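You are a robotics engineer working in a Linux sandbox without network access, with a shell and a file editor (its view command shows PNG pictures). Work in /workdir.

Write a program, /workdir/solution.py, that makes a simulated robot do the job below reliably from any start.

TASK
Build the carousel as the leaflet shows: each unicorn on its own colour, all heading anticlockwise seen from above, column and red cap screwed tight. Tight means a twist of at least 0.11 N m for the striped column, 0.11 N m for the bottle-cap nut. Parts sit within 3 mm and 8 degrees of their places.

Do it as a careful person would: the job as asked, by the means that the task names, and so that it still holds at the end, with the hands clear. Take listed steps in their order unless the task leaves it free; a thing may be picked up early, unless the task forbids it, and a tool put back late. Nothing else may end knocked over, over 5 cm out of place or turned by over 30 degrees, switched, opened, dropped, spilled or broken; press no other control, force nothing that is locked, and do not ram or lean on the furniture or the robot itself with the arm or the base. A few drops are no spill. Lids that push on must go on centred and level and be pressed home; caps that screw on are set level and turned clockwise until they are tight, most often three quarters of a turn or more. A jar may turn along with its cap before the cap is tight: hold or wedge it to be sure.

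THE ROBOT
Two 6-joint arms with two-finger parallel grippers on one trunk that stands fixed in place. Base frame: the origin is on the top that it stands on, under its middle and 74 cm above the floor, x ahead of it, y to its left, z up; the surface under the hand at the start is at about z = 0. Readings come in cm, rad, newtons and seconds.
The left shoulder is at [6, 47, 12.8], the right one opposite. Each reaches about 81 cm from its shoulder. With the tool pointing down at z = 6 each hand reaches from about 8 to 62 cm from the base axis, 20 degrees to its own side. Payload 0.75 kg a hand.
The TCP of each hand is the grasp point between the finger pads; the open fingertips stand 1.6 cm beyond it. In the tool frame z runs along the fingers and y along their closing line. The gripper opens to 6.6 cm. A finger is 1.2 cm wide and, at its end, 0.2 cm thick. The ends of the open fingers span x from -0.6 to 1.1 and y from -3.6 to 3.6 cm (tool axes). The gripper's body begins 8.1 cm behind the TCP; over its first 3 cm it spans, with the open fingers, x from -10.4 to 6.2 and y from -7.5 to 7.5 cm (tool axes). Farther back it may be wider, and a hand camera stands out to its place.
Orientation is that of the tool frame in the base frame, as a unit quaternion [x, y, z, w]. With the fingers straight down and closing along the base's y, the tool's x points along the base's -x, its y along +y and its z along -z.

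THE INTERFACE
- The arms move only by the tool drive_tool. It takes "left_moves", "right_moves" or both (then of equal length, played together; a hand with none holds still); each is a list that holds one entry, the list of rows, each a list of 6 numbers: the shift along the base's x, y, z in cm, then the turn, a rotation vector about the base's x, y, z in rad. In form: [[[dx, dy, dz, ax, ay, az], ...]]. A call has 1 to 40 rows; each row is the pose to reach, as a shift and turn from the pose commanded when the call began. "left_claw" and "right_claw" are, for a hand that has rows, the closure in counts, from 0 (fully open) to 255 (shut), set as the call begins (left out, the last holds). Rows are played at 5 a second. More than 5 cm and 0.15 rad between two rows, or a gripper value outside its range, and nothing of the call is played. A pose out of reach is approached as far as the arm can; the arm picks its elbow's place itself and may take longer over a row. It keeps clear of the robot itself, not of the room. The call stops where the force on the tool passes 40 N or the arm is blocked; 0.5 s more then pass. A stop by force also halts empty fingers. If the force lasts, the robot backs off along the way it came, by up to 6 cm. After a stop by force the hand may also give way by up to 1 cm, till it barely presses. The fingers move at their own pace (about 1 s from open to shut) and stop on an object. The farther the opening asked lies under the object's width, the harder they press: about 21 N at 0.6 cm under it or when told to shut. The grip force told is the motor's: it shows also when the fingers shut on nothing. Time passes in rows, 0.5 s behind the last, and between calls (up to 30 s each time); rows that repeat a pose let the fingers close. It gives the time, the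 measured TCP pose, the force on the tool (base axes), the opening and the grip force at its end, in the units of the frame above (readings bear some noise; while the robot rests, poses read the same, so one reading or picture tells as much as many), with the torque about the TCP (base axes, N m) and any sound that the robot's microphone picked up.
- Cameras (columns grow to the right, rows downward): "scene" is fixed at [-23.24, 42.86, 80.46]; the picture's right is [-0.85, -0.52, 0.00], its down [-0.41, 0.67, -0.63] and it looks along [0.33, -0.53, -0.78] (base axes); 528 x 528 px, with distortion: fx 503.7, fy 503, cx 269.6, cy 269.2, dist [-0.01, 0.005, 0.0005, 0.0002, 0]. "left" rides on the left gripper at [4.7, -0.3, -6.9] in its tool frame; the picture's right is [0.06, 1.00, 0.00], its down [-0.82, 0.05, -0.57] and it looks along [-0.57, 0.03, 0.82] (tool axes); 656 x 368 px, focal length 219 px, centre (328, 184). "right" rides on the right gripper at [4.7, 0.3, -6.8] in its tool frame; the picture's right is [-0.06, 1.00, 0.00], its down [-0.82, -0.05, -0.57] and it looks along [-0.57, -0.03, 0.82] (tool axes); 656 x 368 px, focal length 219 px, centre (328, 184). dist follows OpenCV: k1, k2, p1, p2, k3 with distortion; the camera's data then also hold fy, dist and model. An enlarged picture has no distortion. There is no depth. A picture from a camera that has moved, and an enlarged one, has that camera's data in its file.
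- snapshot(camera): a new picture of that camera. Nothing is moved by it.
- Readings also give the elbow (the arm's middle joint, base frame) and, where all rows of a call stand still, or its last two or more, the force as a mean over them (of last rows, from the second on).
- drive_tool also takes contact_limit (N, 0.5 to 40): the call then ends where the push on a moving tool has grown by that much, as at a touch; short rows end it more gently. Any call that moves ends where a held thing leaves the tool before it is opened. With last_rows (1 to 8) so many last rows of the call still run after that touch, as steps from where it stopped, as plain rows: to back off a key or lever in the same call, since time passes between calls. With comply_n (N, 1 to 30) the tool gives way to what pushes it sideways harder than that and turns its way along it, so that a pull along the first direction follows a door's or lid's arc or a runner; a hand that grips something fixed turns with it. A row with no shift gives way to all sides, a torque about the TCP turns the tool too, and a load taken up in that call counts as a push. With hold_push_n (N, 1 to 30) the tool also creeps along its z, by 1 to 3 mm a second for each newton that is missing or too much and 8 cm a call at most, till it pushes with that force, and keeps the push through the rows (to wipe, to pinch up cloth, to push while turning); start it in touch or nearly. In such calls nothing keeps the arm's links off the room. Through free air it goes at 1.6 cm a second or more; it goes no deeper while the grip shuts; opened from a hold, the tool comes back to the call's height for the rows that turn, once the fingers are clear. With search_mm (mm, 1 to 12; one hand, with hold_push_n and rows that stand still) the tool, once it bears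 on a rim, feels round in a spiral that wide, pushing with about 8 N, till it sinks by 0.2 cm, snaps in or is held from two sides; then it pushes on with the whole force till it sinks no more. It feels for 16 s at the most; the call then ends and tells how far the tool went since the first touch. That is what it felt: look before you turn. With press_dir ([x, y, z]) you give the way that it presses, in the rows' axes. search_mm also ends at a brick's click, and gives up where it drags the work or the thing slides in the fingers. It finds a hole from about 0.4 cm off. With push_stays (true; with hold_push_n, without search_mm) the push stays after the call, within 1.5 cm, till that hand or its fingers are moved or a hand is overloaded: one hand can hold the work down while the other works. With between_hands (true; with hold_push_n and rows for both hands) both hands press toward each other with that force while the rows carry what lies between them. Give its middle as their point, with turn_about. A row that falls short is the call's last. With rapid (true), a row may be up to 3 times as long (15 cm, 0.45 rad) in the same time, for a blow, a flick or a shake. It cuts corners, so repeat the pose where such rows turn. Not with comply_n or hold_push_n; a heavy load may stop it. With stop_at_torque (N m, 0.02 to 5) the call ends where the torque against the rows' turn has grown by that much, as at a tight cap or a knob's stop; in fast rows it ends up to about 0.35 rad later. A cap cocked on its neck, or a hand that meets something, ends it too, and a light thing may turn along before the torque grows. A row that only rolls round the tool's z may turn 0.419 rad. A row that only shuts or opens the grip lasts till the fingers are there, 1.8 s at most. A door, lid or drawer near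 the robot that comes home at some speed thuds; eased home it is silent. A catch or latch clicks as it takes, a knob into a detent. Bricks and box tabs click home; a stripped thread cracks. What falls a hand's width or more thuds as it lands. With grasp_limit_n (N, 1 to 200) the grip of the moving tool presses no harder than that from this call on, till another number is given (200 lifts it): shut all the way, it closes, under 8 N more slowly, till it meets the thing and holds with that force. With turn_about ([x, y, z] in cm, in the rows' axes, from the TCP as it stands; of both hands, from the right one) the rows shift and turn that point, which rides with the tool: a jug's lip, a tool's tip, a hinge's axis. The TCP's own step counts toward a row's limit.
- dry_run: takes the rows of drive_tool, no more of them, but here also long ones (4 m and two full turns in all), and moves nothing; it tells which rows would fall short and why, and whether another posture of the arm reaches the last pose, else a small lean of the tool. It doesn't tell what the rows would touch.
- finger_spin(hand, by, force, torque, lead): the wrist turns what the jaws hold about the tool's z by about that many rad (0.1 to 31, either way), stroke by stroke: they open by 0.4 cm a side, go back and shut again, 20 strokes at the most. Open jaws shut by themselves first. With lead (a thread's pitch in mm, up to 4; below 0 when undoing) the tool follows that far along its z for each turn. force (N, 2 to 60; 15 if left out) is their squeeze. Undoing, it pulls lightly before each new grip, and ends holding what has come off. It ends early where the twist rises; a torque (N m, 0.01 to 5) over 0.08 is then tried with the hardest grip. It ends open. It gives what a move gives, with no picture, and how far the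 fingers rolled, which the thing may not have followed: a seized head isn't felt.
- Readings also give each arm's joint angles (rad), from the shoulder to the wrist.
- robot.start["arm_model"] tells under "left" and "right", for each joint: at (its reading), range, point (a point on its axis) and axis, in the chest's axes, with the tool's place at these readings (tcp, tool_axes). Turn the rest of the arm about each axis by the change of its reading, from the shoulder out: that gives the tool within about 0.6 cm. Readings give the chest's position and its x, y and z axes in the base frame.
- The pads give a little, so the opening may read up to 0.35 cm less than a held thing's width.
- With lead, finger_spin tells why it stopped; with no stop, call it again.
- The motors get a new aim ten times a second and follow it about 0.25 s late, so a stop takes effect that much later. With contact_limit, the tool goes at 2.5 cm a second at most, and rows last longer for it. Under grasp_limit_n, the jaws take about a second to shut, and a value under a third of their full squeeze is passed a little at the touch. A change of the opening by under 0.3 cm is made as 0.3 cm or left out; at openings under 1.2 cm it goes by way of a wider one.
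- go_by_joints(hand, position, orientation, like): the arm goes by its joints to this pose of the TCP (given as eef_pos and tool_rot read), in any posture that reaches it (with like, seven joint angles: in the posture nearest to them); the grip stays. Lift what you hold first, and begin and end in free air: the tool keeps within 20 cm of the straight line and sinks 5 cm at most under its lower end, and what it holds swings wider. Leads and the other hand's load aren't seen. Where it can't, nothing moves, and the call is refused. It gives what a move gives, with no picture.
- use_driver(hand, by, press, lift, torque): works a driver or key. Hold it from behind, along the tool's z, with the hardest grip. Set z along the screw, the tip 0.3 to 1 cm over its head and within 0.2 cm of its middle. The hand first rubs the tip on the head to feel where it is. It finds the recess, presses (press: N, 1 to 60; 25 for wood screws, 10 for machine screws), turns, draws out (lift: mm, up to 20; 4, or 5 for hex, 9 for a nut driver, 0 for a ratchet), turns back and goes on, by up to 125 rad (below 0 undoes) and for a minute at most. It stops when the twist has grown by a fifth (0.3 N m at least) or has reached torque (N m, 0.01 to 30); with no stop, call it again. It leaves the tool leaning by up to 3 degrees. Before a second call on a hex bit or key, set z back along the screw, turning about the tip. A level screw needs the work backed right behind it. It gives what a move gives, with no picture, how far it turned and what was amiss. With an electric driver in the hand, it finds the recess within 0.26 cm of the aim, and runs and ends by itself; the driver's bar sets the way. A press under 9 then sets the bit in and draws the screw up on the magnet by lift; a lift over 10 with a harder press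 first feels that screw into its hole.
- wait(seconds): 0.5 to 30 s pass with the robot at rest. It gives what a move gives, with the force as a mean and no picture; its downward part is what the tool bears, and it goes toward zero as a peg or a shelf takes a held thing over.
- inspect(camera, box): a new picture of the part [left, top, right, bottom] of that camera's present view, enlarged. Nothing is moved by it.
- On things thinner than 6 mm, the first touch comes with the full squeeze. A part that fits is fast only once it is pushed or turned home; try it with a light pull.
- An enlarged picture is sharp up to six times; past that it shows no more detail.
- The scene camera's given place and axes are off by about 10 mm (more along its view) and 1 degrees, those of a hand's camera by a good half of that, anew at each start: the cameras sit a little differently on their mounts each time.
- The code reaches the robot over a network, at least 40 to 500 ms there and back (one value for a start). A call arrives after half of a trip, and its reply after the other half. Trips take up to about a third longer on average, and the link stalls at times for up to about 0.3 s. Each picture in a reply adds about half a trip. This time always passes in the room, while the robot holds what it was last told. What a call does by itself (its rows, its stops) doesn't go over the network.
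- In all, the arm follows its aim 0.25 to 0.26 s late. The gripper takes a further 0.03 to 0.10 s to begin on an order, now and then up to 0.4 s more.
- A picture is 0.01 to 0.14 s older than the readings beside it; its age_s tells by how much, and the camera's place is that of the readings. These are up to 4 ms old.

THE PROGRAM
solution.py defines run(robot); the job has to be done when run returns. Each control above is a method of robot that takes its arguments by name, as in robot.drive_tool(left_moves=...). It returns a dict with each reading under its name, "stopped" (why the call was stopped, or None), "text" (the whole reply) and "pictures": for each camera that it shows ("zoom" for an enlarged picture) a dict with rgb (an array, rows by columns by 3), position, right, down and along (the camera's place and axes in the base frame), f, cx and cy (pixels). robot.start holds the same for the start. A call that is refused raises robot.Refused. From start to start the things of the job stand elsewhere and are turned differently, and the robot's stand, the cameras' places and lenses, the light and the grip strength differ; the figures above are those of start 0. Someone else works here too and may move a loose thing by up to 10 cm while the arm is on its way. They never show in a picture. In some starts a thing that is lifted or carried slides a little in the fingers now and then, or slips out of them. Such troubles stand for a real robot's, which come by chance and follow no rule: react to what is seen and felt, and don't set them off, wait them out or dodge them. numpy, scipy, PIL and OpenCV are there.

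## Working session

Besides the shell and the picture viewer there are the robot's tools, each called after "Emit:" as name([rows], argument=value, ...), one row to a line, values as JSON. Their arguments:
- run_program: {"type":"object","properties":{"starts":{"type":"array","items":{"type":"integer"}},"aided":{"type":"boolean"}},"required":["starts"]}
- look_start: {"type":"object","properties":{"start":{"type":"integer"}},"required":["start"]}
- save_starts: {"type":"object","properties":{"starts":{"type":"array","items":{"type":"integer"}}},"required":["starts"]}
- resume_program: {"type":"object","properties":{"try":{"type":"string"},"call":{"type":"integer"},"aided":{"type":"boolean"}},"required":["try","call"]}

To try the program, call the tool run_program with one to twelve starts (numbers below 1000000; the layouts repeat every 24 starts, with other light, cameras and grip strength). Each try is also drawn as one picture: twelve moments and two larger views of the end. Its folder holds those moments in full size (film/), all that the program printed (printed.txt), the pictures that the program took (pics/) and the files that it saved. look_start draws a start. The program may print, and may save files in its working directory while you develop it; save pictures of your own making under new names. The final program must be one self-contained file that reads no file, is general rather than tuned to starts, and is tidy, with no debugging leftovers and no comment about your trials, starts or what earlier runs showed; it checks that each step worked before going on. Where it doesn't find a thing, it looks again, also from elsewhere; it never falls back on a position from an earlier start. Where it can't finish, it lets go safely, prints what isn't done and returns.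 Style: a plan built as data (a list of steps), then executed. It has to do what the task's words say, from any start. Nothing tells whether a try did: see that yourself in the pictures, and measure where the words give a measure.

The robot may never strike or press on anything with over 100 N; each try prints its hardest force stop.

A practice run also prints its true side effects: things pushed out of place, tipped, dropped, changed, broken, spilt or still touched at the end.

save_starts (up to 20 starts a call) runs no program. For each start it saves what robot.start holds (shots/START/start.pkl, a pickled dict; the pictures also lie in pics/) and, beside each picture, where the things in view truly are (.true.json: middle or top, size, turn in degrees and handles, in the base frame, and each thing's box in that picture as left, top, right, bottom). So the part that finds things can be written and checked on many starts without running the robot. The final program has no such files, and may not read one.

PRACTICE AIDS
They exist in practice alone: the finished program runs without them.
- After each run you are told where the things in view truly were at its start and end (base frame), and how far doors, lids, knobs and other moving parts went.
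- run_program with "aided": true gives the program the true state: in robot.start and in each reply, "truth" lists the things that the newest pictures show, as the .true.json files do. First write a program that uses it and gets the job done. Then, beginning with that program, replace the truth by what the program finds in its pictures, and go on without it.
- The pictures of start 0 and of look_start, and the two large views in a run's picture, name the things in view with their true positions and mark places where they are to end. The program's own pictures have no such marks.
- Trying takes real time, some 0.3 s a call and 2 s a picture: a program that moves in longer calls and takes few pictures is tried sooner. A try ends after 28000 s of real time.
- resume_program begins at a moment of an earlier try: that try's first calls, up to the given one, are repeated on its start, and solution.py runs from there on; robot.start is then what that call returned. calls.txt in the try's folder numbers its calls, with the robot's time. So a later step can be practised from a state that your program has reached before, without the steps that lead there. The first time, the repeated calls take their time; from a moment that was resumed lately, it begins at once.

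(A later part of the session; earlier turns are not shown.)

```bash
cd /workdir/s; cat c_parts.py
```

```text
# ---------------------------------------------------------------- the parts
# Each has its origin in the middle of its underside. level is where that lies in the finished carousel.

COLOURS = ['pink', 'yellow', 'green', 'blue', 'purple']  # the deck's fields, anticlockwise
STUD = .39
SQUASH = .7  # how much thinner a unicorn looks between the fingers
OWN_SHRINK = .12  # keeps a part from hiding its own outline
FLOOR, SLOT_RADIUS, SLOT_TOP = .44, 5.605, 1.61  # on the deck


def rings(n, *sizes):
    return np.concatenate([ring(n) * radius + z * UP for radius, z in sizes])


def stud_outline(low, top, eye):
    end = circle(.29, top, 16, '!wood').facing(eye, -1, .2)
    return flanks(STUD, low + .3, top - .2, eye, 20, '!wood') + [end]


def bore_outline(top):
    return [circle(.44, top - .11, 20, darker=1), circle(.56, top, 20, 'wood', 'wood', weight=.3)]


class Part:
    """A round part made of upright cylinders: radius, bottom, top, and the place of the axis if it is off the middle."""
    name, solids, level, turns, lean = '', [], 0., [0], .03
    thread = 0.  # how far it screws down
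    flat, play = False, (.35, (.06, .06, .03))  # play: how far off its pose in the fingers may be
    feel, bite = [(0, -.8)], .35  # its way in (to the side, up) from where it begins to engage; how deep it must get
    asides = [0]  # how far to the side the hand goes for a look at it
    width, hold, pitches = 0., (0, 0, 0), [0]  # between the pads; the pad's point that meets the axis, and how high

    def __init__(self):
        self.T, self.held = None, False
        self.cylinders = [(solid + (0, 0))[:5] for solid in self.solids]
        self.skin = np.concatenate([ring(int(7 + 4 * r)) * r + [x, y, z] for r, low, high, x, y in self.cylinders
                                    for z in np.linspace(low, high, int((high - low) / (1 + r / 2)) + 2)])

    @property
    def size(self):
        return np.ptp(self.skin, axis=0).max()

    @property
    def slack(self):
        """How far off a guess of its turn may be, about each of its axes."""
        return np.array([self.lean, self.lean, .3 if len(self.turns) > 1 else .001])

    @property
    def place(self):
        return self.T[:3, 3]

    def frame(self, margin=1.):
        """Points around the part, for a picture to take in."""
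        return moved(self.T, self.skin + margin * np.sign(self.skin - self.skin.mean(0)))

    def grasp(self, yaw, pitch=0):
        """A tool pose, in the part's frame, for taking it."""
        x, z, height = self.hold
        return hand_pose(height * UP, yaw, pitch) @ pose((-x, 0, -z))

    def grasps(self):
        return [self.grasp(yaw, pitch) for pitch in self.pitches for yaw in range(0, 360, 15)]

    def squared(self, grip):
        """The pose in the tool frame that the shutting fingers push the part into."""
        z = unit(grip[:3, 2] * [1, 0, 1])
        x = unit(np.cross(grip[:3, 1] * [not self.flat, 1, not self.flat], z))
        return pose(grip[:3, 3] * [1, 0, 1], np.c_[x, np.cross(z, x), z])

    def distance(self, X):
        """How far points lie outside the part."""
        sides = np.array([(norm(X[:, :2] - [x, y]) - r, np.maximum(low - X[:, 2], X[:, 2] - high))
                          for r, low, high, x, y in self.cylinders])
        return (np.linalg.norm(sides.clip(0), axis=1) + sides.max(1).clip(None, 0)).min(0)

    def hides(self, X, eye, shrink=0.):
        """Whether the part stands between points and the eye."""
        way, hidden = eye - X, np.zeros(len(X), bool)
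        rise = np.where(np.abs(way[:, 2]) < 1e-6, 1e-6, way[:, 2])
        for r, low, high, x, y in self.cylinders:
            enter, leave = np.sort([(low + shrink - X[:, 2]) / rise, (high - shrink - X[:, 2]) / rise], axis=0).clip(0, 1)
            off = X[:, :2] - [x, y]
            nearest = np.clip(-(off * way[:, :2]).sum(1) / (norm(way[:, :2]) ** 2 + 1e-9), enter, leave)
            hidden |= (leave > enter) & (norm(off + way[:, :2] * nearest[:, None]) < r - shrink)
        return hidden

    def outline(self, eye):
        edges = merged(self.edges(eye))
        hidden = self.hides(np.concatenate([edge.X for edge in edges]), eye, OWN_SHRINK)
        for edge, gone in zip(edges, np.split(hidden, np.cumsum([len(edge.X) for edge in edges]))):
            edge.shown &= ~gone
        return edges


class Base(Part):
    name, solids = 'base', [(8, 0, 1.8), (7.7, 1.8, 2.2), (7.18, 2.2, 2.7), (6.9, 2.7, 3.03), (STUD + .15, 3.03, 7.6)]
    spots = [(rings(6, (3, 3), (6, 3)), 'wood', 1), (rings(16, (7.4, 2.2)), 'wood', 1), (rings(20, (9.2, 1.5)), '!wood', .85)]

    def edges(self, eye):
        upper = rounded_rim(7.18, 3.03, .44, eye, 90, 'wood', '!wood')
        behind = upper.X + (upper.X - eye) * ((upper.X[:, 2] - 2.1) / (eye[2] - upper.X[:, 2]))[:, None]
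        upper.shown &= norm(behind[:, :2]) > 8
        return [rounded_rim(8, 2.2, .445, eye, 90, 'wood', '!wood'), upper,
                circle(7.18, 2.2, 70, 'wood', 'wood', weight=.3).facing(eye, 1, .3),
                circle(STUD, 3.03, 12, '!wood', 'wood', weight=.5).facing(eye)] + stud_outline(3.03, 7.6, eye)

    def outline(self, eye):
        edges = self.edges(eye)
        for edge in edges[:3]:
            edge.shown &= ~self.hides(edge.X, eye, OWN_SHRINK)
        return edges


class Spacer(Part):
    name, solids, level, lean = 'spacer', [(1.3, 0, 1.4)], 3.03, .3
    width, hold, pitches = 2.6, (.35, 1, .95), [0, 15, 30]
    spots = [(rings(6, (.2, 1.25)), 'hole', .9), (rings(10, (.95, 1.4)), 'wood', 1), (rings(10, (.95, 1.4)), '!hole', .9)]

    def edges(self, eye):
        return [circle(1.3, 1.4, 50, 'wood'), circle(1.3, 0, 50, 'wood', weight=.4).facing(eye, 1, .1),
                *flanks(1.3, .1, 1.3, eye, 8, 'wood'), *bore_outline(1.4)]


class Deck(Part):
    name, level, turns = 'deck', 4.43, range(0, 360, 15)
    width, hold, pitches = 2.8, (.35, 1, 1.45), [0, 15]
    solids = [(7, 0, FLOOR), (1.4, FLOOR, 2)] + [
        (.56, FLOOR, SLOT_TOP, *moved(yawed(72 * k), [SLOT_RADIUS, y, 0])[:2]) for k in range(5) for y in (-.35, .35)]
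    spots = [(np.array([r * bearing(72 * k + a) + FLOOR * UP for r in (2.8, 5.9) for a in (-22, 22)]), colour, 1)
             for k, colour in enumerate(COLOURS)]

    @staticmethod
    def slot(colour):
        """Where the unicorn of that colour stands on the deck."""
        return yawed(72 * COLOURS.index(colour)) @ yawed(90, (SLOT_RADIUS, 0, .4))

    def edges(self, eye):
        edges = [circle(7, FLOOR, 70, 'white', '!white', weight=.3).facing(eye, -1),
                 circle(7, 0, 70, 'grey', weight=.3).facing(eye, 1, .3), circle(1.4, 2, 40, 'wood'), *bore_outline(2)]
        half = np.pi / 5 - .037
        for k, colour in enumerate(COLOURS):
            middle, u, v = 2 * np.pi * k / 5, bearing(72 * k), bearing(72 * k + 90)
            mouth = u * SLOT_RADIUS + SLOT_TOP * UP
            edges.append(circle(6.8, FLOOR, 20, colour, '!' + colour, arc=(middle - .93 * half, middle + .93 * half)))
            for sign in (-1, 1):
                spoke = bearing(np.degrees(middle + sign * half))
                edges.append(line(2 * spoke + FLOOR * UP, 6.5 * spoke + FLOOR * UP, 14, sign * np.cross(UP, spoke),
                                  colour, '!' + colour))
                for out, along, n in ((.172 * u, .38 * v, 8), (.476 * v, .12 * u, 3)):
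                    side = mouth + sign * out
                    edges.append(line(side - along, side + along, n, sign * unit(out), 'any', colour, darker=1))
                for out, along, n in ((.495 * u, .7 * v, 10), (.8 * v, .42 * u, 6)):
                    side = mouth + sign * out
                    edges.append(line(side - along, side + along, n, sign * unit(out), colour, colour,
                                      darker=-1).facing(eye, 1, .2))
        return edges


class Column(Part):
    name, solids, level = 'column', [(1.25, 0, 8.5), (STUD, 8.5, 12.4)], 6.5
    width, hold, thread = 2.5, (.25, 0, 7), .5
    side = np.outer(np.linspace(.8, 6.5, 13), UP)
    spots = [(side, 'purple', .6), (side, '!purple', .3), (rings(8, (.9, 8.5)), 'wood', .9),
             (rings(10, (2.4, 8.5)), '!purple', .85)]

    def edges(self, eye):
        return [circle(1.235, 8.5, 40, 'wood'), circle(1.235, 0, 40, 'wood', weight=.5).facing(eye, 1, .05),
                *flanks(1.255, .6, 8, eye, 40, 'purple white'), *stud_outline(8.5, 12.4, eye)]


class Canopy(Part):
    name, level = 'canopy', 13.27
    width, hold, pitches, feel, bite = 2.7, (.35, 1, 4.15), [15, 25], [(0, -2.7)], 2.2
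    solids = [(7.2, 0, .96), (5.2, .96, 1.7), (3.2, 1.7, 2.5), (1.348, 2.5, 4.8)]
    roof = np.r_[rings(17, (3.5, 2.4)), rings(23, (6.3, 1.3))]
    spots = [(roof, 'pink', .6), (roof, '!pink', .35), (roof, 'pink white', 1), (rings(6, (.95, 4.8)), 'wood', .9),
             (rings(14, (8.3, .5)), '!pink', 1)]

    def edges(self, eye):
        apex, slope = 3.7 * UP, .381
        rim, distance = circle(7.2, .96, 120, 'pink white', '!pink'), max(norm(eye[:2]), 1e-6)
        rim.shown &= slope * rim.out @ eye + eye[2] > apex[2]
        edges = [rim, circle(7.2, 0, 90, 'pink white', '!pink').facing(eye, 1, .3), *flanks(7.2, .05, .7, eye, 14, 'pink white', '!pink'),
                 circle(1.348, 4.8, 40, 'wood'), circle(1.348, 3.19, 30, 'wood', 'pink white', weight=.5).facing(eye),
                 *flanks(1.348, 3.4, 4.7, eye, 6, 'wood', '!wood'), *bore_outline(4.8)]
        cosine = (apex[2] - eye[2]) / slope / distance
        for sign in (-1, 1) if abs(cosine) < .9 else ():
            u = bearing(np.degrees(np.arctan2(eye[1], eye[0]) + sign * np.arccos(cosine)))
            edges.append(line(apex + 1.6 * (u - slope * UP), apex + 7 * (u - slope * UP), 24, unit(slope * u + UP), 'pink white', '!pink'))
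        return edges


class Cap(Part):
    name, solids, level, lean = 'cap', [(1.5, 0, 1.4)], 18.07, .3
    width, hold, pitches, thread, bite = 3, (.3, 1, .95), [0, 15, 30], .4, .22
    spots = [(rings(4, (.4, 1.4), (1.1, 1.4)), 'red', 1), (rings(10, (2.6, .7)), '!red', .9)]

    def edges(self, eye):
        return [rounded_rim(1.47, 1.4, .1, eye, 50, 'ribs', '!red'), circle(1.5, 0, 50, 'ribs', '!red').facing(eye),
                *flanks(1.5, .1, 1.2, eye, 12, 'ribs', '!red')]


class Unicorn(Part):
    """A flat figure on a stick, heading along its x."""
    turns, width, hold, asides = range(0, 360, 15), .35, (.35, .8, 4.1), [4.5, -4.5]
    flat, play = True, ((.3, .03, .3), (.008, .06, .008))
    feel, bite = [(0, -.15), (.3, -.2), (-.3, -.25), (.3, -.3), (0, -.35), (0, -1.1)], .6
    # Runs of its rim: paint, half the thickness, corners (x, z).
    rim = [('wood', .145, [(-.45, 3.3), (-.45, .14), (-.3, 0), (.3, 0), (.45, .14)]),
           ('coat', .2, [(.45, 3.32), (.71, 2.28), (.91, 2.18), (1.11, 2.29), (1.03, 3.3), (1.48, 3.16), (1.39, 2.42),
                         (1.58, 2.26), (1.79, 2.37), (1.92, 3.38), (1.4, 3.74), (1.49, 4.03), (1.42, 4.63), (1.58, 5.13),
                         (2.21, 4.95), (2.43, 5.12), (2.42, 5.41)]),
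           ('gold', .145, [(1.73, 5.94), (2.06, 7.11)]),
           ('coat', .2, [(1.42, 6.13), (1.15, 6.12), (.93, 6.53)]),
           ('white', .155, [(.91, 6.2), (.68, 6.08)]),
           ('coat', .2, [(-.06, 4.94), (-1.12, 4.83)]),
           ('white', .155, [(-1.47, 4.69), (-2.21, 4.59), (-2.4, 4.34), (-2.28, 3.33), (-2.1, 3.33), (-1.82, 4.08)]),
           ('coat', .2, [(-1.68, 4.17), (-1.65, 3.87), (-1.54, 3.49), (-2.14, 2.4), (-1.99, 2.19), (-1.75, 2.21),
                         (-1.09, 3.32)])]
    solids = [(.45, 0, 3.3), (.8, 2.2, 4.8, -1.6, 0), (.8, 3.3, 5.5), (.8, 2.2, 7.1, 1.6, 0)]

    def __init__(self, colour):
        super().__init__()
        self.colour, self.name = colour, f'{colour} unicorn'
        self.corners = np.array([(x, 0, z) for _, _, run in self.rim for x, z in run])
        self.sides = [(colour if paint == 'coat' else paint, half) for paint, half, run in self.rim for _ in run]
        self.skin = np.concatenate([self.corners + [0, y, 0] for y in (-.2, .2)])
        figure = np.ones((500, 500), np.uint8)
        cv2.fillPoly(figure, [np.round(self.corners[:, ::2] * 40 + [250, 100]).astype(np.int32)], 0)
        self.outside = (cv2.distanceTransform(figure, cv2.DIST_L2, 5) - cv2.distanceTransform(1 - figure, cv2.DIST_L2, 5)) / 40
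        body = [(-1.3, 4.2), (-.9, 3.7), (0, 3.6), (.9, 3.8), (1, 4.5), (1.2, 5.3), (1.9, 5.4), (-1.8, 2.6), (1.6, 2.9)]
        self.spots = [(np.array([(x, 0, z) for x, z in body]), colour, 1),
                      (np.array([(x, y, 6) for x in (-1.5, 0) for y in (-1.3, 1.3)] + [(-3.4, 0, 4), (3.4, 0, 4)]),
                       '!' + colour, .7),
                      (np.array([(1.7, 0, 6.2), (1.85, 0, 6.6)]), 'gold', .8)]

    def grasps(self):
        return [self.grasp(yaw, pitch) for yaw in (0, 180) for pitch in (-27, 27)]

    def off_rim(self, X):
        cell = X[..., ::2] * 40 + [250, 100]
        within = cell.clip(0, 499)
        return self.outside[within[..., 1].astype(int), within[..., 0].astype(int)] + norm(cell - within) / 40

    def distance(self, X):
        return np.hypot(self.off_rim(X).clip(0), (np.abs(X[:, 1]) - .2).clip(0))

    def hides(self, X, eye, shrink=0.):
        way = unit(eye - X)
        drift = np.where(np.abs(way[:, 1]) < 1e-4, 1e-4, way[:, 1])
        half = np.abs(X[:, 1]) - .005 if shrink == OWN_SHRINK else .2
        enter, leave = np.sort([(-half - X[:, 1]) / drift, (half - X[:, 1]) / drift], axis=0).clip(0, norm(X) + 7)
        rays = X + way * np.linspace(enter, leave, 24)[..., None]
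        return (leave > enter) & (self.off_rim(rays) < .05 - shrink).any(0)

    def edges(self, eye):
        near = np.array([0, np.sign(eye[1]) or 1, 0])
        ends = np.roll(self.corners, -1, 0)
        outs = unit(np.cross([0, 1, 0], ends - self.corners))
        seen = ((eye - self.corners) * outs).sum(1) > 0
        edges = []
        for k, (a, b, out, (paint, half)) in enumerate(zip(self.corners, ends, outs, self.sides)):
            half *= SQUASH if self.held else 1
            paints = (paint, 'any' if paint in ('wood', 'white') else '!' + paint)
            a, b, n = .95 * a + .05 * b, .05 * a + .95 * b, int(norm(b - a) / .12) + 2
            if seen[k]:
                edges.append(line(a - half * near, b - half * near, n, -near, *paints))
            if seen[k] != (abs(eye[1]) > half):
                edges.append(line(a + half * near, b + half * near, n, near if seen[k] else out, *paints))
            corner, before = self.corners[k], self.sides[k - 1][0]
            if seen[k] and seen[k - 1] and before != paint:
                edges.append(line(corner - .08 * near, corner + .08 * near, 3, unit(a - b), paint, before))
        return edges


class Trunk(Part):
    name, solids = 'trunk', [(5.7, 0, 8), (3.3, 8, 56), (9, 0, 16, 4, 47), (9, 0, 16, 4, -47)]


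# ---------------------------------------------------------------- finding parts

def paint_scores(views, part, places, turn):
    """How much the pictures look like the part at each of these places, from 0 to 1."""
    total, count = np.zeros(len(places)), np.zeros(len(places))
    for view in views:
        score, shown = np.ones(len(places)), []
        spread = int(round(.2 * view.focal / max(view.T[2, 3], 12)))
        for points, paint, expected in part.spots:
            uv, wanted = view.project(places[:, None] + moved(turn, points)), paint[0] != '!'
            sees, match = view.sees(uv), view.paint(paint, spread * wanted)[view.pixels(uv)]
            score *= np.minimum((match * sees).sum(1) / np.maximum(sees.sum(1), 1) / expected, 1.05)
            shown.append(sees.mean(1))
        weight = (np.min(shown, axis=0) > .3) * np.mean(shown, axis=0) ** 2
        total += score * weight
        count += weight
    return total / (count + .4)


def candidates(views, part, low, high, others=(), most=3):
    """The likeliest upright poses of a part between two corners and clear of other parts, best first, with scores."""
    step = np.clip(part.size / 14, .3, 1.)
    places = np.stack(np.meshgrid(*[np.arange(a, b + .01, step) for a, b in zip(low, high)]), -1).reshape(-1, 3)
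    points, paint, _ = part.spots[0]
    if part.size < 13:
        middle = places + points.mean(0) * UP
        places = places[sum(view.paint(paint, 6)[view.pixels(view.project(middle))] for view in views) > .3]
    for other in others:
        places = places[other.distance(moved(inv(other.T), places + .3 * UP)) > .8]
    if not len(places):
        return []
    scores = np.array([paint_scores(views, part, places, yawed(turn)) for turn in part.turns])
    found = []
    while len(found) < most and scores.max() > .08:
        turn, k = np.unravel_index(scores.argmax(), scores.shape)
        found.append((scores[turn, k], yawed(part.turns[turn], places[k])))
        scores[:, norm(places - places[k]) < part.size / 2] = 0
    return found
```

```bash
cd /workdir/s; cat d_arm.py
```

```text
# ---------------------------------------------------------------- the arms

JOINTS = [0, 1, 3, 4, 5, 6]
OPEN = 6.6
TIP = 1.6  # the fingertips, beyond the grasp point
ROLL = 2.8  # how far the wrist turns either way
LEAD = .125 / (2 * np.pi)  # the threads' way for each radian


def finger_outline(opening):
    """The edges of both fingers that the hand's camera sees, in the tool frame."""
    edges = []
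    for sign in (-1, 1):
        near, far, root, back, heel = (np.array([x, sign * (y + opening / 2), z]) for x, y, z in (
            (.99, -.005, 1.61), (.031, -.018, 1.594), (-1.549, .426, -2.7), (.989, .193, 1.61), (1.557, 1.432, -1.2)))
        edges += [line(.9 * near + .1 * far, .1 * near + .9 * far, 14, (0, -sign, 0), 'black', 'lit', darker=1),
                  line(.97 * far + .03 * root, root, 40, (0, -sign, 0), 'black', 'lit', darker=1),
                  line(.97 * back + .03 * heel, heel, 40, (1, 0, 0), 'black', 'lit', darker=1)]
    return edges


def cover_fingers(view, opening):
    """Masks the fingers in a view from their own hand, given in the tool frame."""
    corners = np.array([(.99, 0, 1.61), (.03, 0, 1.59), (-2.7, .75, -5.8), (-2.7, 20, -5.8), (1.8, 40, -2.3),
                        (1.8, 1.9, -2.3), (.99, .19, 1.61)]) + [0, opening / 2, 0]
    for sign in (-1, 1):
        uv = np.round(view.project(corners * [1, sign, 1])).clip(-30000, 30000).astype(np.int32)
        cv2.fillPoly(view.covered, [uv], 1)
        cv2.polylines(view.covered, [uv], True, 1, 5)


# The hand's convex pieces, each between two rectangles (x, x, y, y, z): finger, its root, rail, camera, motor, wrist.
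HAND = np.array([((0, 1, 0, .2, TIP), (-2.7, 2.8, 0, 3.2, -6)), ((-2.7, 2.8, 0, 3.2, -6), (-2.7, 2.8, 0, 3.2, -8)),
                 ((-2.7, 2.7, -7.5, 7.5, -8.1), (-3.5, 3.5, -7.5, 7.5, -12)),
                 ((3.2, 6.2, -2.2, 2.2, -6.5), (3.2, 6.5, -2.2, 2.2, -11)),
                 ((-10.4, -3.5, -2.5, 2.5, -9), (-10.4, -3.5, -2.5, 2.5, -15)),
                 ((-3.5, 3.5, -3.5, 3.5, -12), (-3.5, 3.5, -3.5, 3.5, -23))])


def hand_pieces(opening):
    """Points that fill each piece of the hand."""
    pieces = [np.array([(x, y, z) for x0, x1, y0, y1, z in np.linspace(*piece, 4)
                        for x in (x0, (x0 + x1) / 2, x1) for y in (y0, (y0 + y1) / 2, y1)]) for piece in HAND]
    return [(piece + [0, opening / 2, 0]) * [1, sign, 1] for piece in pieces[:2] for sign in (-1, 1)] + pieces[2:]


def hand_distance(X, opening):
    """How far points, given in the tool frame, lie from the hand."""
    x, y, z = X[:, 0], np.abs(X[:, 1]) - opening / 2 * (np.arange(len(HAND)) < 2)[:, None], X[:, 2]
    front, back = HAND.transpose(1, 2, 0)[..., None]
    x0, x1, y0, y1, z0 = front + (back - front) * ramp(z, front[4], back[4])
    return np.sqrt(((x - x.clip(x0, x1)) ** 2 + (y - y.clip(y0, y1)) ** 2 + (z - z0) ** 2).min(0))


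class Arm:
    """One arm with its camera. Its poses are the true ones, as far as the flaws of its joints are known."""

    def __init__(self, robot, readings, side):
        self.robot, self.readings, self.side = robot, readings, side
        model = robot.start['arm_model'][side]
        chest = pose(readings['chest position'], np.transpose(readings['chest axes']))
        self.zero, self.limits = np.array(model['at'])[JOINTS], np.array(model['range'])[JOINTS]
        self.limits[3:5] = [-1.9, 1.9], [.3, self.limits[4, 1]]
        self.pivots = moved(chest, model['point'])[JOINTS]
        self.axes = unit(np.array(model['axis'])[JOINTS] @ chest[:3, :3].T)
        self.home = chest @ pose(model['tcp'], Rotation.from_matrix(np.transpose(model['tool_axes'])).as_matrix())
        self.shoulder = self.pivots[1]
        self.flaws = np.zeros(12)  # each joint's offset, then its sag under load
        self.lens = View(robot.start['pictures'][side]).moved(inv(self.chain(self.q)[0]))  # in the tool frame
        self.sign = np.sign(self.shoulder[1])
        self.clockwise = np.sign(self.axes[5] @ self.home[:3, 2])  # the sense of the last joint
        self.tint = np.ones(3, np.float32)  # the camera's colour cast
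        self.aim, self.trim = self.q, np.zeros(6)  # the joints' command, and how far off it they were found to rest
        self.load, self.grip = None, None  # the part in the hand, and its pose in the tool frame

    def reading(self, name):
        return np.array(self.readings[f'{self.side}_{name}'])

    def call(self, control, **arguments):
        try:
            reply = getattr(self.robot, control)(**arguments)
        except self.robot.Refused as refusal:
            raise Trouble(f'the {self.side} arm refused: {refusal}') from None
        self.readings.update({key: value for key, value in reply.items() if key != 'pictures'})
        if self.load:
            self.load.T = self.tool @ self.grip
        return reply

    def chain(self, q):
        """The tool's pose and Jacobian of a flawless arm."""
        T, pivots, axes = np.eye(4), np.zeros((6, 3)), np.zeros((6, 3))
        for i in range(6):
            pivots[i], axes[i] = moved(T, self.pivots[i]), T[:3, :3] @ self.axes[i]
            R = cv2.Rodrigues(axes[i] * (q[i] - self.zero[i]))[0]
            T = pose(pivots[i] - R @ pivots[i], R) @ T
        T = T @ self.home
        return T, np.r_[np.cross(axes, T[:3, 3] - pivots).T, axes.T]

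    def bend(self, q):
        """By how much the joints stand off their readings."""
        T, J = self.chain(q)
        load = J.T @ np.r_[-UP, np.cross(T[:3, :3] @ [-1, 0, -12], -UP)] / 40
        return self.flaws[:6] + self.flaws[6:] * load

    def tool_at(self, q):
        return self.chain(q + self.bend(q))[0]

    @property
    def q(self):
        q = self.reading('joint angles')[JOINTS]
        T, J = self.chain(q)
        return q + np.linalg.lstsq(J[:3], self.reading('eef_pos') - T[:3, 3], rcond=.05)[0]

    @property
    def tool(self):
        return self.tool_at(self.q)

    @property
    def opening(self):
        return float(self.reading('opening'))

    def holds(self, part):
        return max(.35 * part.width, part.width - .45) < self.opening < part.width + .25

    def solve(self, T, near=None):
        """The joint readings that put the tool at T, or None if it is out of reach."""
        wrist = moved(T, [0, 0, -norm(self.home[:3, 3] - self.pivots[4])]) - self.shoulder
        if norm(wrist) > norm(self.pivots[2] - self.shoulder) + norm(self.pivots[4] - self.pivots[2]) - .4:
            return None
        if near is None:
            was = self.pivots[4] - self.shoulder
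            swing = wrap(np.arctan2(wrist[1], wrist[0]) - np.arctan2(was[1], was[0])) * self.axes[0, 2]
            q = np.array([self.zero[0] + swing, norm(wrist) / 30 - 1.5, 3.6 - norm(wrist) / 22, 0, 1.5, 0])
            q[5] = rotvec(inv(self.chain(q)[0]) @ T)[2] * self.clockwise
        else:
            q = near + self.bend(near)
        weights = np.repeat([1, 20], 3)
        for _ in range(40):
            there, J = self.chain(q)
            miss, J = gap_to(there, T) * weights, J * weights[:, None]
            if norm(miss) < .003:
                q = q - self.bend(q - self.bend(q))
                q = wrap(q) if near is None else q
                return q if (q > self.limits[:, 0] + .03).all() and (q < self.limits[:, 1] - .03).all() else None
            step = np.linalg.solve(J.T @ J + .3 * np.eye(6), J.T @ miss)
            q += step * min(1, .4 / np.abs(step).max())
        return None

    def ease(self, q):
        """A mark for a posture: 0 for a comfortable one, less for one that is stretched or twisted."""
        return -float(3 * ramp(q[2], .7, .2) + ramp(abs(q[5]), .5, 3) + ramp(abs(q[3]), .5, 1.8) + 2 * ramp(q[4], .7, .3)
                      + ramp(q[4], 1.9, 2.2))

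    def straight(self, q, T, pace=1.):
        """Joint readings along the straight way from q to T, or None."""
        start, path = self.tool_at(q), []
        gap = gap_to(start, T)
        n = int(max(norm(gap[:3]) / pace, norm(gap[3:]) / .1)) + 1
        for i in range(n):
            q = self.solve(between(start, T, (i + 1) / n), q)
            if q is None:
                return None
            path.append(q)
        return path

    def rows(self, a, b):
        """How many rows the way by the joints from a to b takes at full pace."""
        poses = [self.chain(q)[0] for q in np.linspace(a, b, 9)]
        gaps = np.array([gap_to(A, B) for A, B in zip(poses, poses[1:])])
        return int(8 * max(norm(gaps[:, :3]).max() / 3.5, norm(gaps[:, 3:]).max() / .115)) + 1

    def droop(self, q):
        """By how much the joints rest off their command, and the half width of their friction."""
        sag = np.array([0, .0155 + .016 * q[1], .0065, 0, 0, 0])
        return sag + self.trim, np.array([.003, .006 + .6 * sag[1], .007, .003, .005, .004])

    def anchor(self):
        """Gives the arm a known command that leaves it where it is."""
        self.aim = self.q - self.droop(self.q)[0]
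        T = self.chain(self.aim)[0]
        with suppress(Trouble):
            self.call('go_by_joints', hand=self.side, position=T[:3, 3].tolist(), like=self.reading('joint angles').tolist(),
                      orientation=Rotation.from_matrix(T[:3, :3]).as_quat().tolist())

    def command(self, aims, opening=None, **options):
        """Plays a list of joint commands. Tells why it was stopped, if it was."""
        if opening is not None:
            options[f'{self.side}_claw'] = int(round(255 * (1 - min(opening, OPEN) / OPEN)))
        for first in range(0, len(aims), 24):
            start, batch = self.chain(self.aim)[0], aims[first:first + 24]
            rows = [gap_to(start, self.chain(aim)[0]).tolist() for aim in batch]
            stopped, self.aim = self.call('drive_tool', **{f'{self.side}_moves': [rows]}, **options)['stopped'], batch[-1]
            if stopped:
                self.anchor()
            if self.load and not self.holds(self.load):
                raise Trouble(f'the {self.load.name} slipped out of the {self.side} hand')
            if stopped:
                return stopped

    def play(self, path, **options):
        """Moves along a list of joint readings, with the joints' sag and friction made up for."""
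        path = [self.q, *path, path[-1]]
        steps = np.diff(path[:-1], axis=0)
        aims = []
        for q, step in zip(path, [steps[0], *steps, steps[-1]]):
            sag, friction = self.droop(q)
            aims.append(q - sag + .9 * friction * np.clip(step / (.2 * np.abs(step[:5]).max() + .0003), -1, 1))
        return self.command(aims + [path[-1] - sag], **options)

    def way_to(self, *poses, pace=1.):
        path = [self.q]
        for T in poses:
            leg = self.straight(path[-1], T, pace)
            if leg is None:
                raise Trouble(f'the {self.side} hand cannot reach that far')
            path += leg
        return path[1:]

    def slide(self, T, pace=1., **options):
        return self.play(self.way_to(T, pace=pace), **options)

    def settle(self, T, within=.12, rise=1.):
        """Comes down to T through free air, again and again until it rests near enough."""
        path = self.way_to(T)
        for _ in range(5):
            if self.play(path):
                raise Trouble(f'the {self.side} hand met something')
            self.trim += .7 * (self.q - path[-1])
            if norm(gap_to(self.tool, T) * [1, 1, .5, 5, 5, 2]) < within:
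                break
            top = self.straight(path[-1], raised(T, rise), 2) or path
            aside = np.maximum(.012 - np.abs(top[-1] - path[-1]), 0) * np.sign(self.q - path[-1])
            path = [path[-1] + share * (top[-1] - path[-1] + aside) for share in (.5, 1, .75, .5, .25, 0)]

    def set_opening(self, opening):
        if abs(opening - self.opening) > .1:
            self.command([self.aim] * (5 if abs(opening - self.opening) > 2.5 else 3), opening)

    def wind_back(self):
        """Turns the last joint alone anticlockwise, as far as it goes."""
        turn = (-self.clockwise * ROLL - self.aim[5]) * np.eye(6)[5]
        self.command(list(np.linspace(self.aim, self.aim + turn, int(norm(turn) / .4) + 2)[1:]))

    def circling(self, axis, turns, push):
        """Leans down by push (cm), and gives the commands that then turn the hand clockwise about an upright axis."""
        path, start = [self.q], raised(self.tool, -push)
        for turn in turns:
            path.append(self.solve(pose(axis - turn * LEAD * UP, -turn * UP) @ pose(-axis) @ start, path[-1]))
            if path[-1] is None:
                raise Trouble(f'the {self.side} hand cannot turn that far')
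        sag, friction = self.droop(path[0])
        aims = np.array(path) - sag + friction * np.sign(path[1] - path[0]) * [0, 1, 1, 0, 0, 0]
        self.command([aims[:2].mean(0), aims[1]])
        return list(aims[2:])

    def relax(self):
        self.command([self.q - self.droop(self.q)[0]] * 2)

    def spin(self, axis, push):
        """Turns as far as the wrist goes. Tells whether the twist rose before that."""
        angle = max(ROLL - self.clockwise * self.q[5], .1)
        stopped = self.command(self.circling(axis, np.linspace(0, angle, int(angle / .14) + 2), push), stop_at_torque=.1)
        self.relax()
        return bool(stopped)

    def wring(self, axis, push, wanted):
        """Turns on in small steps until the wrist bears the twist wanted. Gives the most that it bore twice running."""
        twists = [0]
        for aim in self.circling(axis, np.arange(0, 1.2, .05), push):
            self.command([aim] * 2)
            twists.append(-self.reading('wrist_torque') @ self.tool[:3, 2])
            if min(twists[-2:]) > wanted:
                break
        self.relax()
        return np.minimum(twists[1:], twists[:-1]).max()

    def aimed(self, point, yaw, elevation, distance, off=20):
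        """The tool pose from which the camera looks down at a point, off degrees beside the fingers' direction."""
        T, slope = hand_pose((0, 0, 0), yaw, 90 - elevation - off), np.radians(elevation)
        eye = point - distance * (bearing(yaw) * np.cos(slope) - UP * np.sin(slope))
        return shifted(T, eye - moved(T, self.lens.T[:3, 3]))

    def heading(self, point):
        """The yaw of the way from the shoulder to a point."""
        return np.degrees(np.arctan2(point[1] - self.shoulder[1], point[0] - self.shoulder[0]))

    def body(self):
        """Points on the hand and the forearm."""
        tool = self.tool
        forearm = np.linspace(moved(tool, [0, 0, -20]), self.reading('elbow'), 10)
        return np.concatenate([moved(tool, piece) for piece in hand_pieces(self.opening)]
                              + [forearm + 3 * way for way in np.r_[np.eye(3), -np.eye(3)]])

    def picture(self, box=None):
        """A picture whose camera pose is given in the tool frame, as mounted by design."""
        if box is None:
            view = View(self.call('snapshot', camera=self.side)['pictures'][self.side])
        else:
            view = View(self.call('inspect', camera=self.side, box=[int(round(b)) for b in box])['pictures']['zoom'])
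        return view.moved(inv(self.chain(self.q)[0]))

    def find_mount(self):
        """Works out from the fingers' outlines how the camera really sits on the hand."""
        self.set_opening(OPEN)
        self.lens = self.picture()
        middle = self.lens.project([0, 0, 0])
        shots = [(self.lens, self.opening)]
        for opening in (4.5, 2.5):
            self.set_opening(opening)
            shots.append((self.picture(np.r_[middle - [131, 74], middle + [131, 74]]), self.opening))
        fits = [Fit([self.lens], lambda eye: finger_outline(shots[0][1]), pose((x, y, z)), (.5, .01))
                for x in (-.7, 0, .7) for y in (-.7, 0, .7) for z in (-.4, .4)]
        best = max(fits, key=lambda fit: fit.support)
        x = np.r_[best.T[:3, 3], rotvec(best.T)]
        for reach in (4, 2):
            finds = [find_edges(view, finger_outline(opening), pose(x[:3], x[3:]), reach)[0] for view, opening in shots]

            def misses(x):
                return np.concatenate([x / np.repeat([.45, .01], 3)] + [
                    ((uv - view.project(moved(pose(x[:3], x[3:]), X))) * normal).sum(1) / .4
                    for (view, _), (X, uv, normal, _) in zip(shots, finds)])
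            x = least_squares(misses, x, loss='soft_l1').x
        self.lens = self.lens.moved(inv(pose(x[:3], x[3:])))
        return best.share

    def look(self, at=None):
        """A view in the base frame with the fingers masked, enlarged to the points given."""
        tool, box = self.tool, None
        if at is not None:
            size = np.array(self.lens.covered.shape[::-1])
            uv = self.lens.project(moved(inv(tool), at)).clip(0, size)
            span = np.maximum(uv.max(0) - uv.min(0), size / 5)
            span = size * (span / size).max()
            corner = ((uv.max(0) + uv.min(0) - span) / 2).clip(0, size - span)
            box = np.r_[corner, corner + span] if span[0] < .9 * size[0] else None
        view = self.picture(box)
        view.T, view.image = self.lens.T, view.image / self.tint
        cover_fingers(view, self.opening)
        view.arm, view.q = self, self.q
        return view.moved(tool)
```

```bash
cd /workdir/s; cat e_cell.py
```

```text
# ---------------------------------------------------------------- the table and the ways about it

BOARD = .6  # the top of the boards that the parts lie on


class Cell:
    """Both arms, and what is known of the parts on the table."""

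    def __init__(self, robot):
        readings = dict(robot.start)
        self.arms = [Arm(robot, readings, side) for side in ('left', 'right')]
        self.base, self.deck, self.canopy, self.column = Base(), Deck(), Canopy(), Column()
        self.unicorns, self.cap, self.spacer = [Unicorn(colour) for colour in COLOURS], Cap(), Spacer()
        self.parts = [self.base, self.deck, self.canopy, self.column, *self.unicorns, self.cap, self.spacer]
        self.fixtures = [Trunk()]
        self.fixtures[0].T = pose()
        self.built = [self.base]

    def other(self, arm):
        return self.arms[arm is self.arms[0]]

    def known(self, *but):
        return [part for part in self.parts + self.fixtures if part.T is not None and part not in but]

    def gauge(self, arm, opening, skip=(), moving=True):
        """A function that tells how far the hand keeps from all else at a tool pose.

        For a hand that is moving, its load, the table and the other arm count as well."""
        load = arm.load if moving else None
        cloud = [moved(part.T, part.skin) for part in self.known(load, *skip)] + [self.other(arm).body()] * moving
        cloud, own = np.concatenate(cloud), np.concatenate(hand_pieces(opening) + ([moved(arm.grip, load.skin)] if load else []))
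        ground = BOARD + (12.4 if self.column.T is None else 1.5) if moving else -9

        def room(T):
            near, X = moved(inv(T), cloud[norm(cloud - moved(T, [0, 0, -7])) < 20]), moved(T, own)
            leaflet = np.maximum(30 + X[:, 2] / 3 - X[:, 0], X[:, 2] - 27.5).min()
            gaps = [4, X[:, 2].min() - ground, leaflet if leaflet > 1 else np.exp((leaflet - 1) / 6)]
            if len(near):
                gaps.append(hand_distance(near, opening).min())
                gaps += [load.distance(moved(inv(arm.grip), near)).min()] if load else []
            return min(gaps)
        return room

    def rest_pose(self, arm):
        return hand_pose((19, 28 * arm.sign, 24), -70 * arm.sign)

    def way(self, arm, goal, room):
        """Joint readings along a short way to the goal that keeps clear of everything, or None."""
        start = arm.q
        ends = [(end[:3, 3], room(end)) for end in (arm.tool_at(start), arm.tool_at(goal))]

        @cache
        def sweep(a, b):
            """The least share of the wanted gap that the hand keeps from a to b, and its path, slow where it is narrow."""
            worst, path, done, rows, gap = 1, [], 0, arm.rows(a, b), room(arm.tool_at(np.array(a)))
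            while done < rows and worst > .3 and norm(np.subtract(b, a)) > .01:
                done = min(done + np.clip(gap / 2.5, .35, 1), rows)
                path.append(a + np.subtract(b, a) * done / rows)
                there = arm.tool_at(path[-1])
                gap, wanted = room(there), min(2.5, *(.8 * had + .2 * norm(there[:3, 3] - end) for end, had in ends))
                worst = min(worst, (gap + .01) / (max(wanted, 0) + .01))
            return worst, path

        def around(q, *distances):
            """Postures above and beside this one, each after the cost of going there."""
            steps = [far * way for far in distances for way in (UP, *unit(ring(6) + .6 * UP))[:7 if far else 1]]
            return [(2 * norm(step) - step[2], tuple(p)) for step in steps
                    for p in [arm.solve(shifted(arm.tool_at(q), step), q)] if p is not None]

        best, way, first, last = .3, None, around(start, 0, 2, 4, 8, 13), around(goal, 0, 2, 4, 8, 13)
        vias = [(0, []), (15, [tuple(arm.solve(self.rest_pose(arm)))])] + [(c + 8, [v]) for c, v in around((start + goal) / 2, 10)]
        for _, stops in sorted((a + b + c, [tuple(start), p, *via, q, tuple(goal)]) for a, p in first for b, q in last for c, via in vias):
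            legs = list(zip(stops, stops[1:]))
            if best < 1 and all(sweep(*leg)[0] > best for leg in legs[-1:] + legs):
                best, way = min(sweep(*leg)[0] for leg in legs), [q for leg in legs for q in sweep(*leg)[1]] or [goal]
        return way

    def travel(self, arm, T, opening=None):
        """Takes the hand to T through free air."""
        goal = arm.solve(T)
        way = None if goal is None else self.way(arm, goal, self.gauge(arm, opening or arm.opening))
        if way is None:
            raise Trouble(f'there is no free way for the {arm.side} hand')
        arm.trim *= 0
        if arm.play(way, opening=opening) or norm(gap_to(arm.tool, T)[:3]) > 3.5:
            raise Trouble(f'the {arm.side} hand was held up on its way')

    def rest(self, arm):
        if norm(gap_to(arm.tool, self.rest_pose(arm))) > 3:
            self.travel(arm, self.rest_pose(arm))

    def free(self, arm, poses, gap=1.5):
        """Those of the tool poses that the hand can take."""
        room = self.gauge(arm, OPEN)
        return (T for T in poses if room(T) > gap and arm.solve(T) is not None)

    # ------------------------------------------------------------ seeing

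    def look(self, arm, at=None):
        """A view with the other hand masked as well."""
        view, other = arm.look(at), self.other(arm)
        for piece in hand_pieces(other.opening):
            view.cover(moved(other.tool, piece))
        return view

    def outline(self, parts, T):
        """The outline of these parts in the frame T, without what other parts hide, as a function of the eye."""
        bodies = [(part, inv(T) @ part.T) for part in self.known()]

        def outline(eye):
            edges = []
            for part, local in bodies:
                if part in parts:
                    own = merged([edge.moved(local) for edge in part.outline(moved(inv(local), eye))])
                    X = np.concatenate([edge.X for edge in own])
                    hidden = np.any([other.hides(moved(inv(L), X), moved(inv(L), eye), .04)
                                     for other, L in bodies if other is not part], axis=0)
                    for edge, gone in zip(own, np.split(hidden, np.cumsum([len(edge.X) for edge in own]))):
                        edge.shown &= ~gone
                    edges += own
            return edges
        return outline

    def put(self, part, T):
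        """Notes a part's new pose. What is built moves as one."""
        if part in self.built and part.T is not None:
            move = T @ inv(part.T)
            for other in self.built:
                other.T = move @ other.T
        part.T = T

    def search(self, views, part, low, high):
        """The best pose of a part between two corners of the table, and how well the views bear it out."""
        built = part in self.built
        others = [other for other in self.known(part, *self.built * built) if other.size > 13]
        best, was, level = (0, 0, None), part.T, part.level if built else BOARD - .1
        for score, guess in candidates(views, part, (*low, level), (*high, level), others):
            self.put(part, guess)
            outline = self.outline([part], guess)
            near = [view for view in views if view.sees(view.project(part.frame(0))).mean() > .4]
            if near and score > .5 * best[1]:
                starts = [guess @ yawed(turn) for turn in ((-12, 0, 12) if len(part.turns) > 1 else (0,))]
                T = max((Fit(near, outline, start, (.7, part.slack), .7) for start in starts), key=lambda fit: fit.merit).T
                fits = [Fit([view], outline, T, (.2, .02), .3) for view in near]
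                share = sum(fit.support for fit in fits) / (sum(fit.sought for fit in fits) + 10)
                best = max(best, (share, score, T), key=lambda found: found[0] ** 2 * found[1])
        self.put(part, was)
        return best

    def find_again(self, arm, part):
        """Looks for a part around where it was, from more and more sides."""
        views, middle = [], part.place
        for turn, elevation in ((0, 62), (60, 60), (-60, 60), (180, 80)):
            views += self.views_of(arm, middle, 12 + part.size / 2, [(arm.heading(middle) + turn, elevation, 32)])
            share, _, T = self.search(views, part, middle[:2] - 12, middle[:2] + 12)
            if share > .5:
                return self.put(part, T)
        raise Trouble(f'the {part.name} is nowhere to be seen')

    def locate(self, arm):
        """Finds the carousel, which may have been pushed or turned."""
        self.find_again(arm, [part for part in self.built if part.size > 13][-1])

    def find_base(self, view):
        """The fit of the base in a view whose pose may be well off, or None."""
        guesses = [T for _, T in candidates([view], self.base, (8, -16, 0), (32, 16, 0), most=2)]
        fits = [Fit([view], self.base.outline, shifted(T, way), (2, (.08, .08, .001)), 1.5)
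                for T in guesses for way in (0 * UP, 1.5 * UP, -1.5 * UP)]
        return max((fit for fit in fits if fit.share > .6), key=lambda fit: fit.merit, default=None)

    def calibrate(self, _):
        """Finds the base, and each arm's flaws from how the base's look changes with the posture."""
        sightings = []
        for arm in self.arms:
            arm.anchor()
            self.rest(arm)
        for arm in self.arms:
            arm.find_mount()
            arm.set_opening(OPEN)
            for turn, elevation, distance in ((0, 60, 28), (0, 45, 38), (50, 58, 24), (0, 82, 21), (-55, 60, 24), (-130, 88, 24),
                                              (110, 80, 26), (0, 55, 26)):
                middle = 2 * UP + (self.base.place if sightings else [19, 0, 0])
                poses = [arm.aimed(middle, arm.heading(middle) + arm.sign * turn, elevation, distance + more) for more in (0, 4, 8)]
                for T in self.free(arm, poses):
                    self.travel(arm, T)
                    view = self.look(arm, self.base.frame(3) if sightings else None)
                    fit = self.find_base(view)
                    if fit:
                        sightings.append((arm, view.q, inv(arm.tool_at(view.q)) @ fit.T))
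                        self.adjust(sightings)
                        table = view.project(moved(fit.T, rings(60, (9.3, 0), (10, 0))))
                        table = view.image[view.pixels(table)][view.sees(table)]
                        arm.tint *= np.median(table / (table.mean(1, keepdims=True) + 1e-3), axis=0) ** .7
                    break
            self.rest(arm)
            if sum(seen[0] is arm for seen in sightings) < 4:
                raise Trouble(f'the {arm.side} camera does not make out the base')

    def adjust(self, sightings):
        """Sets the flaws with which all sightings show one base flat on the table. Gives how far off each one is."""
        def misses(x):
            for arm, flaws in zip(self.arms, x[:24].reshape(2, 12)):
                arm.flaws = flaws
            seen = [arm.tool_at(q) @ T for arm, q, T in sightings]
            return np.concatenate([np.r_[(T[:3, 3] - [*x[24:], 0]) / .1, T[:2, 2] / .005] for T in seen] + [x[:24] / .03])
        arm, q, T = sightings[-1]
        x = least_squares(misses, np.r_[self.arms[0].flaws, self.arms[1].flaws, moved(arm.tool_at(q), T[:3, 3])[:2]],
                          x_scale=np.repeat([.03, 1], [24, 2]), ftol=1e-3, loss='soft_l1', f_scale=1.5).x
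        self.base.T = pose([*x[24:], 0])
        return norm(misses(x)[:-24].reshape(-1, 5))

    def views_of(self, arm, middle, radius, ways):
        """Views of a patch of the table from these directions: yaw, elevation and distance."""
        views = []
        for yaw, elevation, distance in ways:
            poses = [arm.aimed(np.r_[middle[:2], 3], yaw, elevation + steeper, distance + more, 20)
                     for more in (0, 4, 8) for steeper in (0, 12)]
            for T in self.free(arm, poses):
                self.travel(arm, T)
                views.append(self.look(arm, np.r_[middle[:2], 3] + ring(8) * radius))
                break
        return views

    def bare_spot(self, arm, part, avoid):
        """A pose for the part on the bare table, near where it is and far from other parts."""
        places = np.array([(x, y * arm.sign, 0) for x in range(10, 33, 2) for y in range(10, 41, 2)], float)
        radius, score = norm(part.skin[:, :2]).max(), np.zeros(len(places))
        for view in self.views_of(arm, (22, 25 * arm.sign), 18, [(arm.heading(places.mean(0)) + turn, 70, 33) for turn in (0, 60)]):
            uv = view.project(places[:, None] + rings(12, (radius / 2, 0), (radius + 1.5, 0)))
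            score = np.maximum(score, (view.paint('grey')[view.pixels(uv)] * view.sees(uv)).mean(1))
        gaps = np.min([other.distance(moved(inv(other.T), places + UP)) for other in self.known(part)], axis=0) - radius
        marks = np.minimum(gaps, 5) + np.minimum(norm(places - avoid.place), 14) - norm(places - part.place) / 4
        return [pose(places[k]) for k in np.argsort(-marks) if score[k] > .9 and gaps[k] > 2]

    def survey(self, parts):
        """Finds the loose parts."""
        sides = []
        for arm in self.arms:
            sides.append([view for x, y, yaw, elevation in ((12, 22, -90, 68), (10, 25, -175, 60), (12, 26, 90, 75), (18, 24, -5, 60))
                          for view in self.views_of(arm, (x, y * arm.sign), 18, [(yaw * arm.sign, elevation, 33)])])
            self.rest(arm)
        for part in parts:
            found = [(*self.search(views, part, (-8, 24 * arm.sign - 20), (40, 24 * arm.sign + 20)), arm, views)
                     for arm, views in zip(self.arms, sides)]
            share, score, part.T, arm, views = max(found, key=lambda f: f[0] ** 2 * f[1])
            if share < .35 and part.T is not None:
                views += self.views_of(arm, part.place, 8, [(arm.heading(part.place) + turn, 55, 24) for turn in (-70, 0, 70)])
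                share, score, part.T = self.search(views, part, part.place[:2] - 10, part.place[:2] + 10)
            if share < .3:
                raise Trouble(f'the {part.name} is nowhere to be seen')
```

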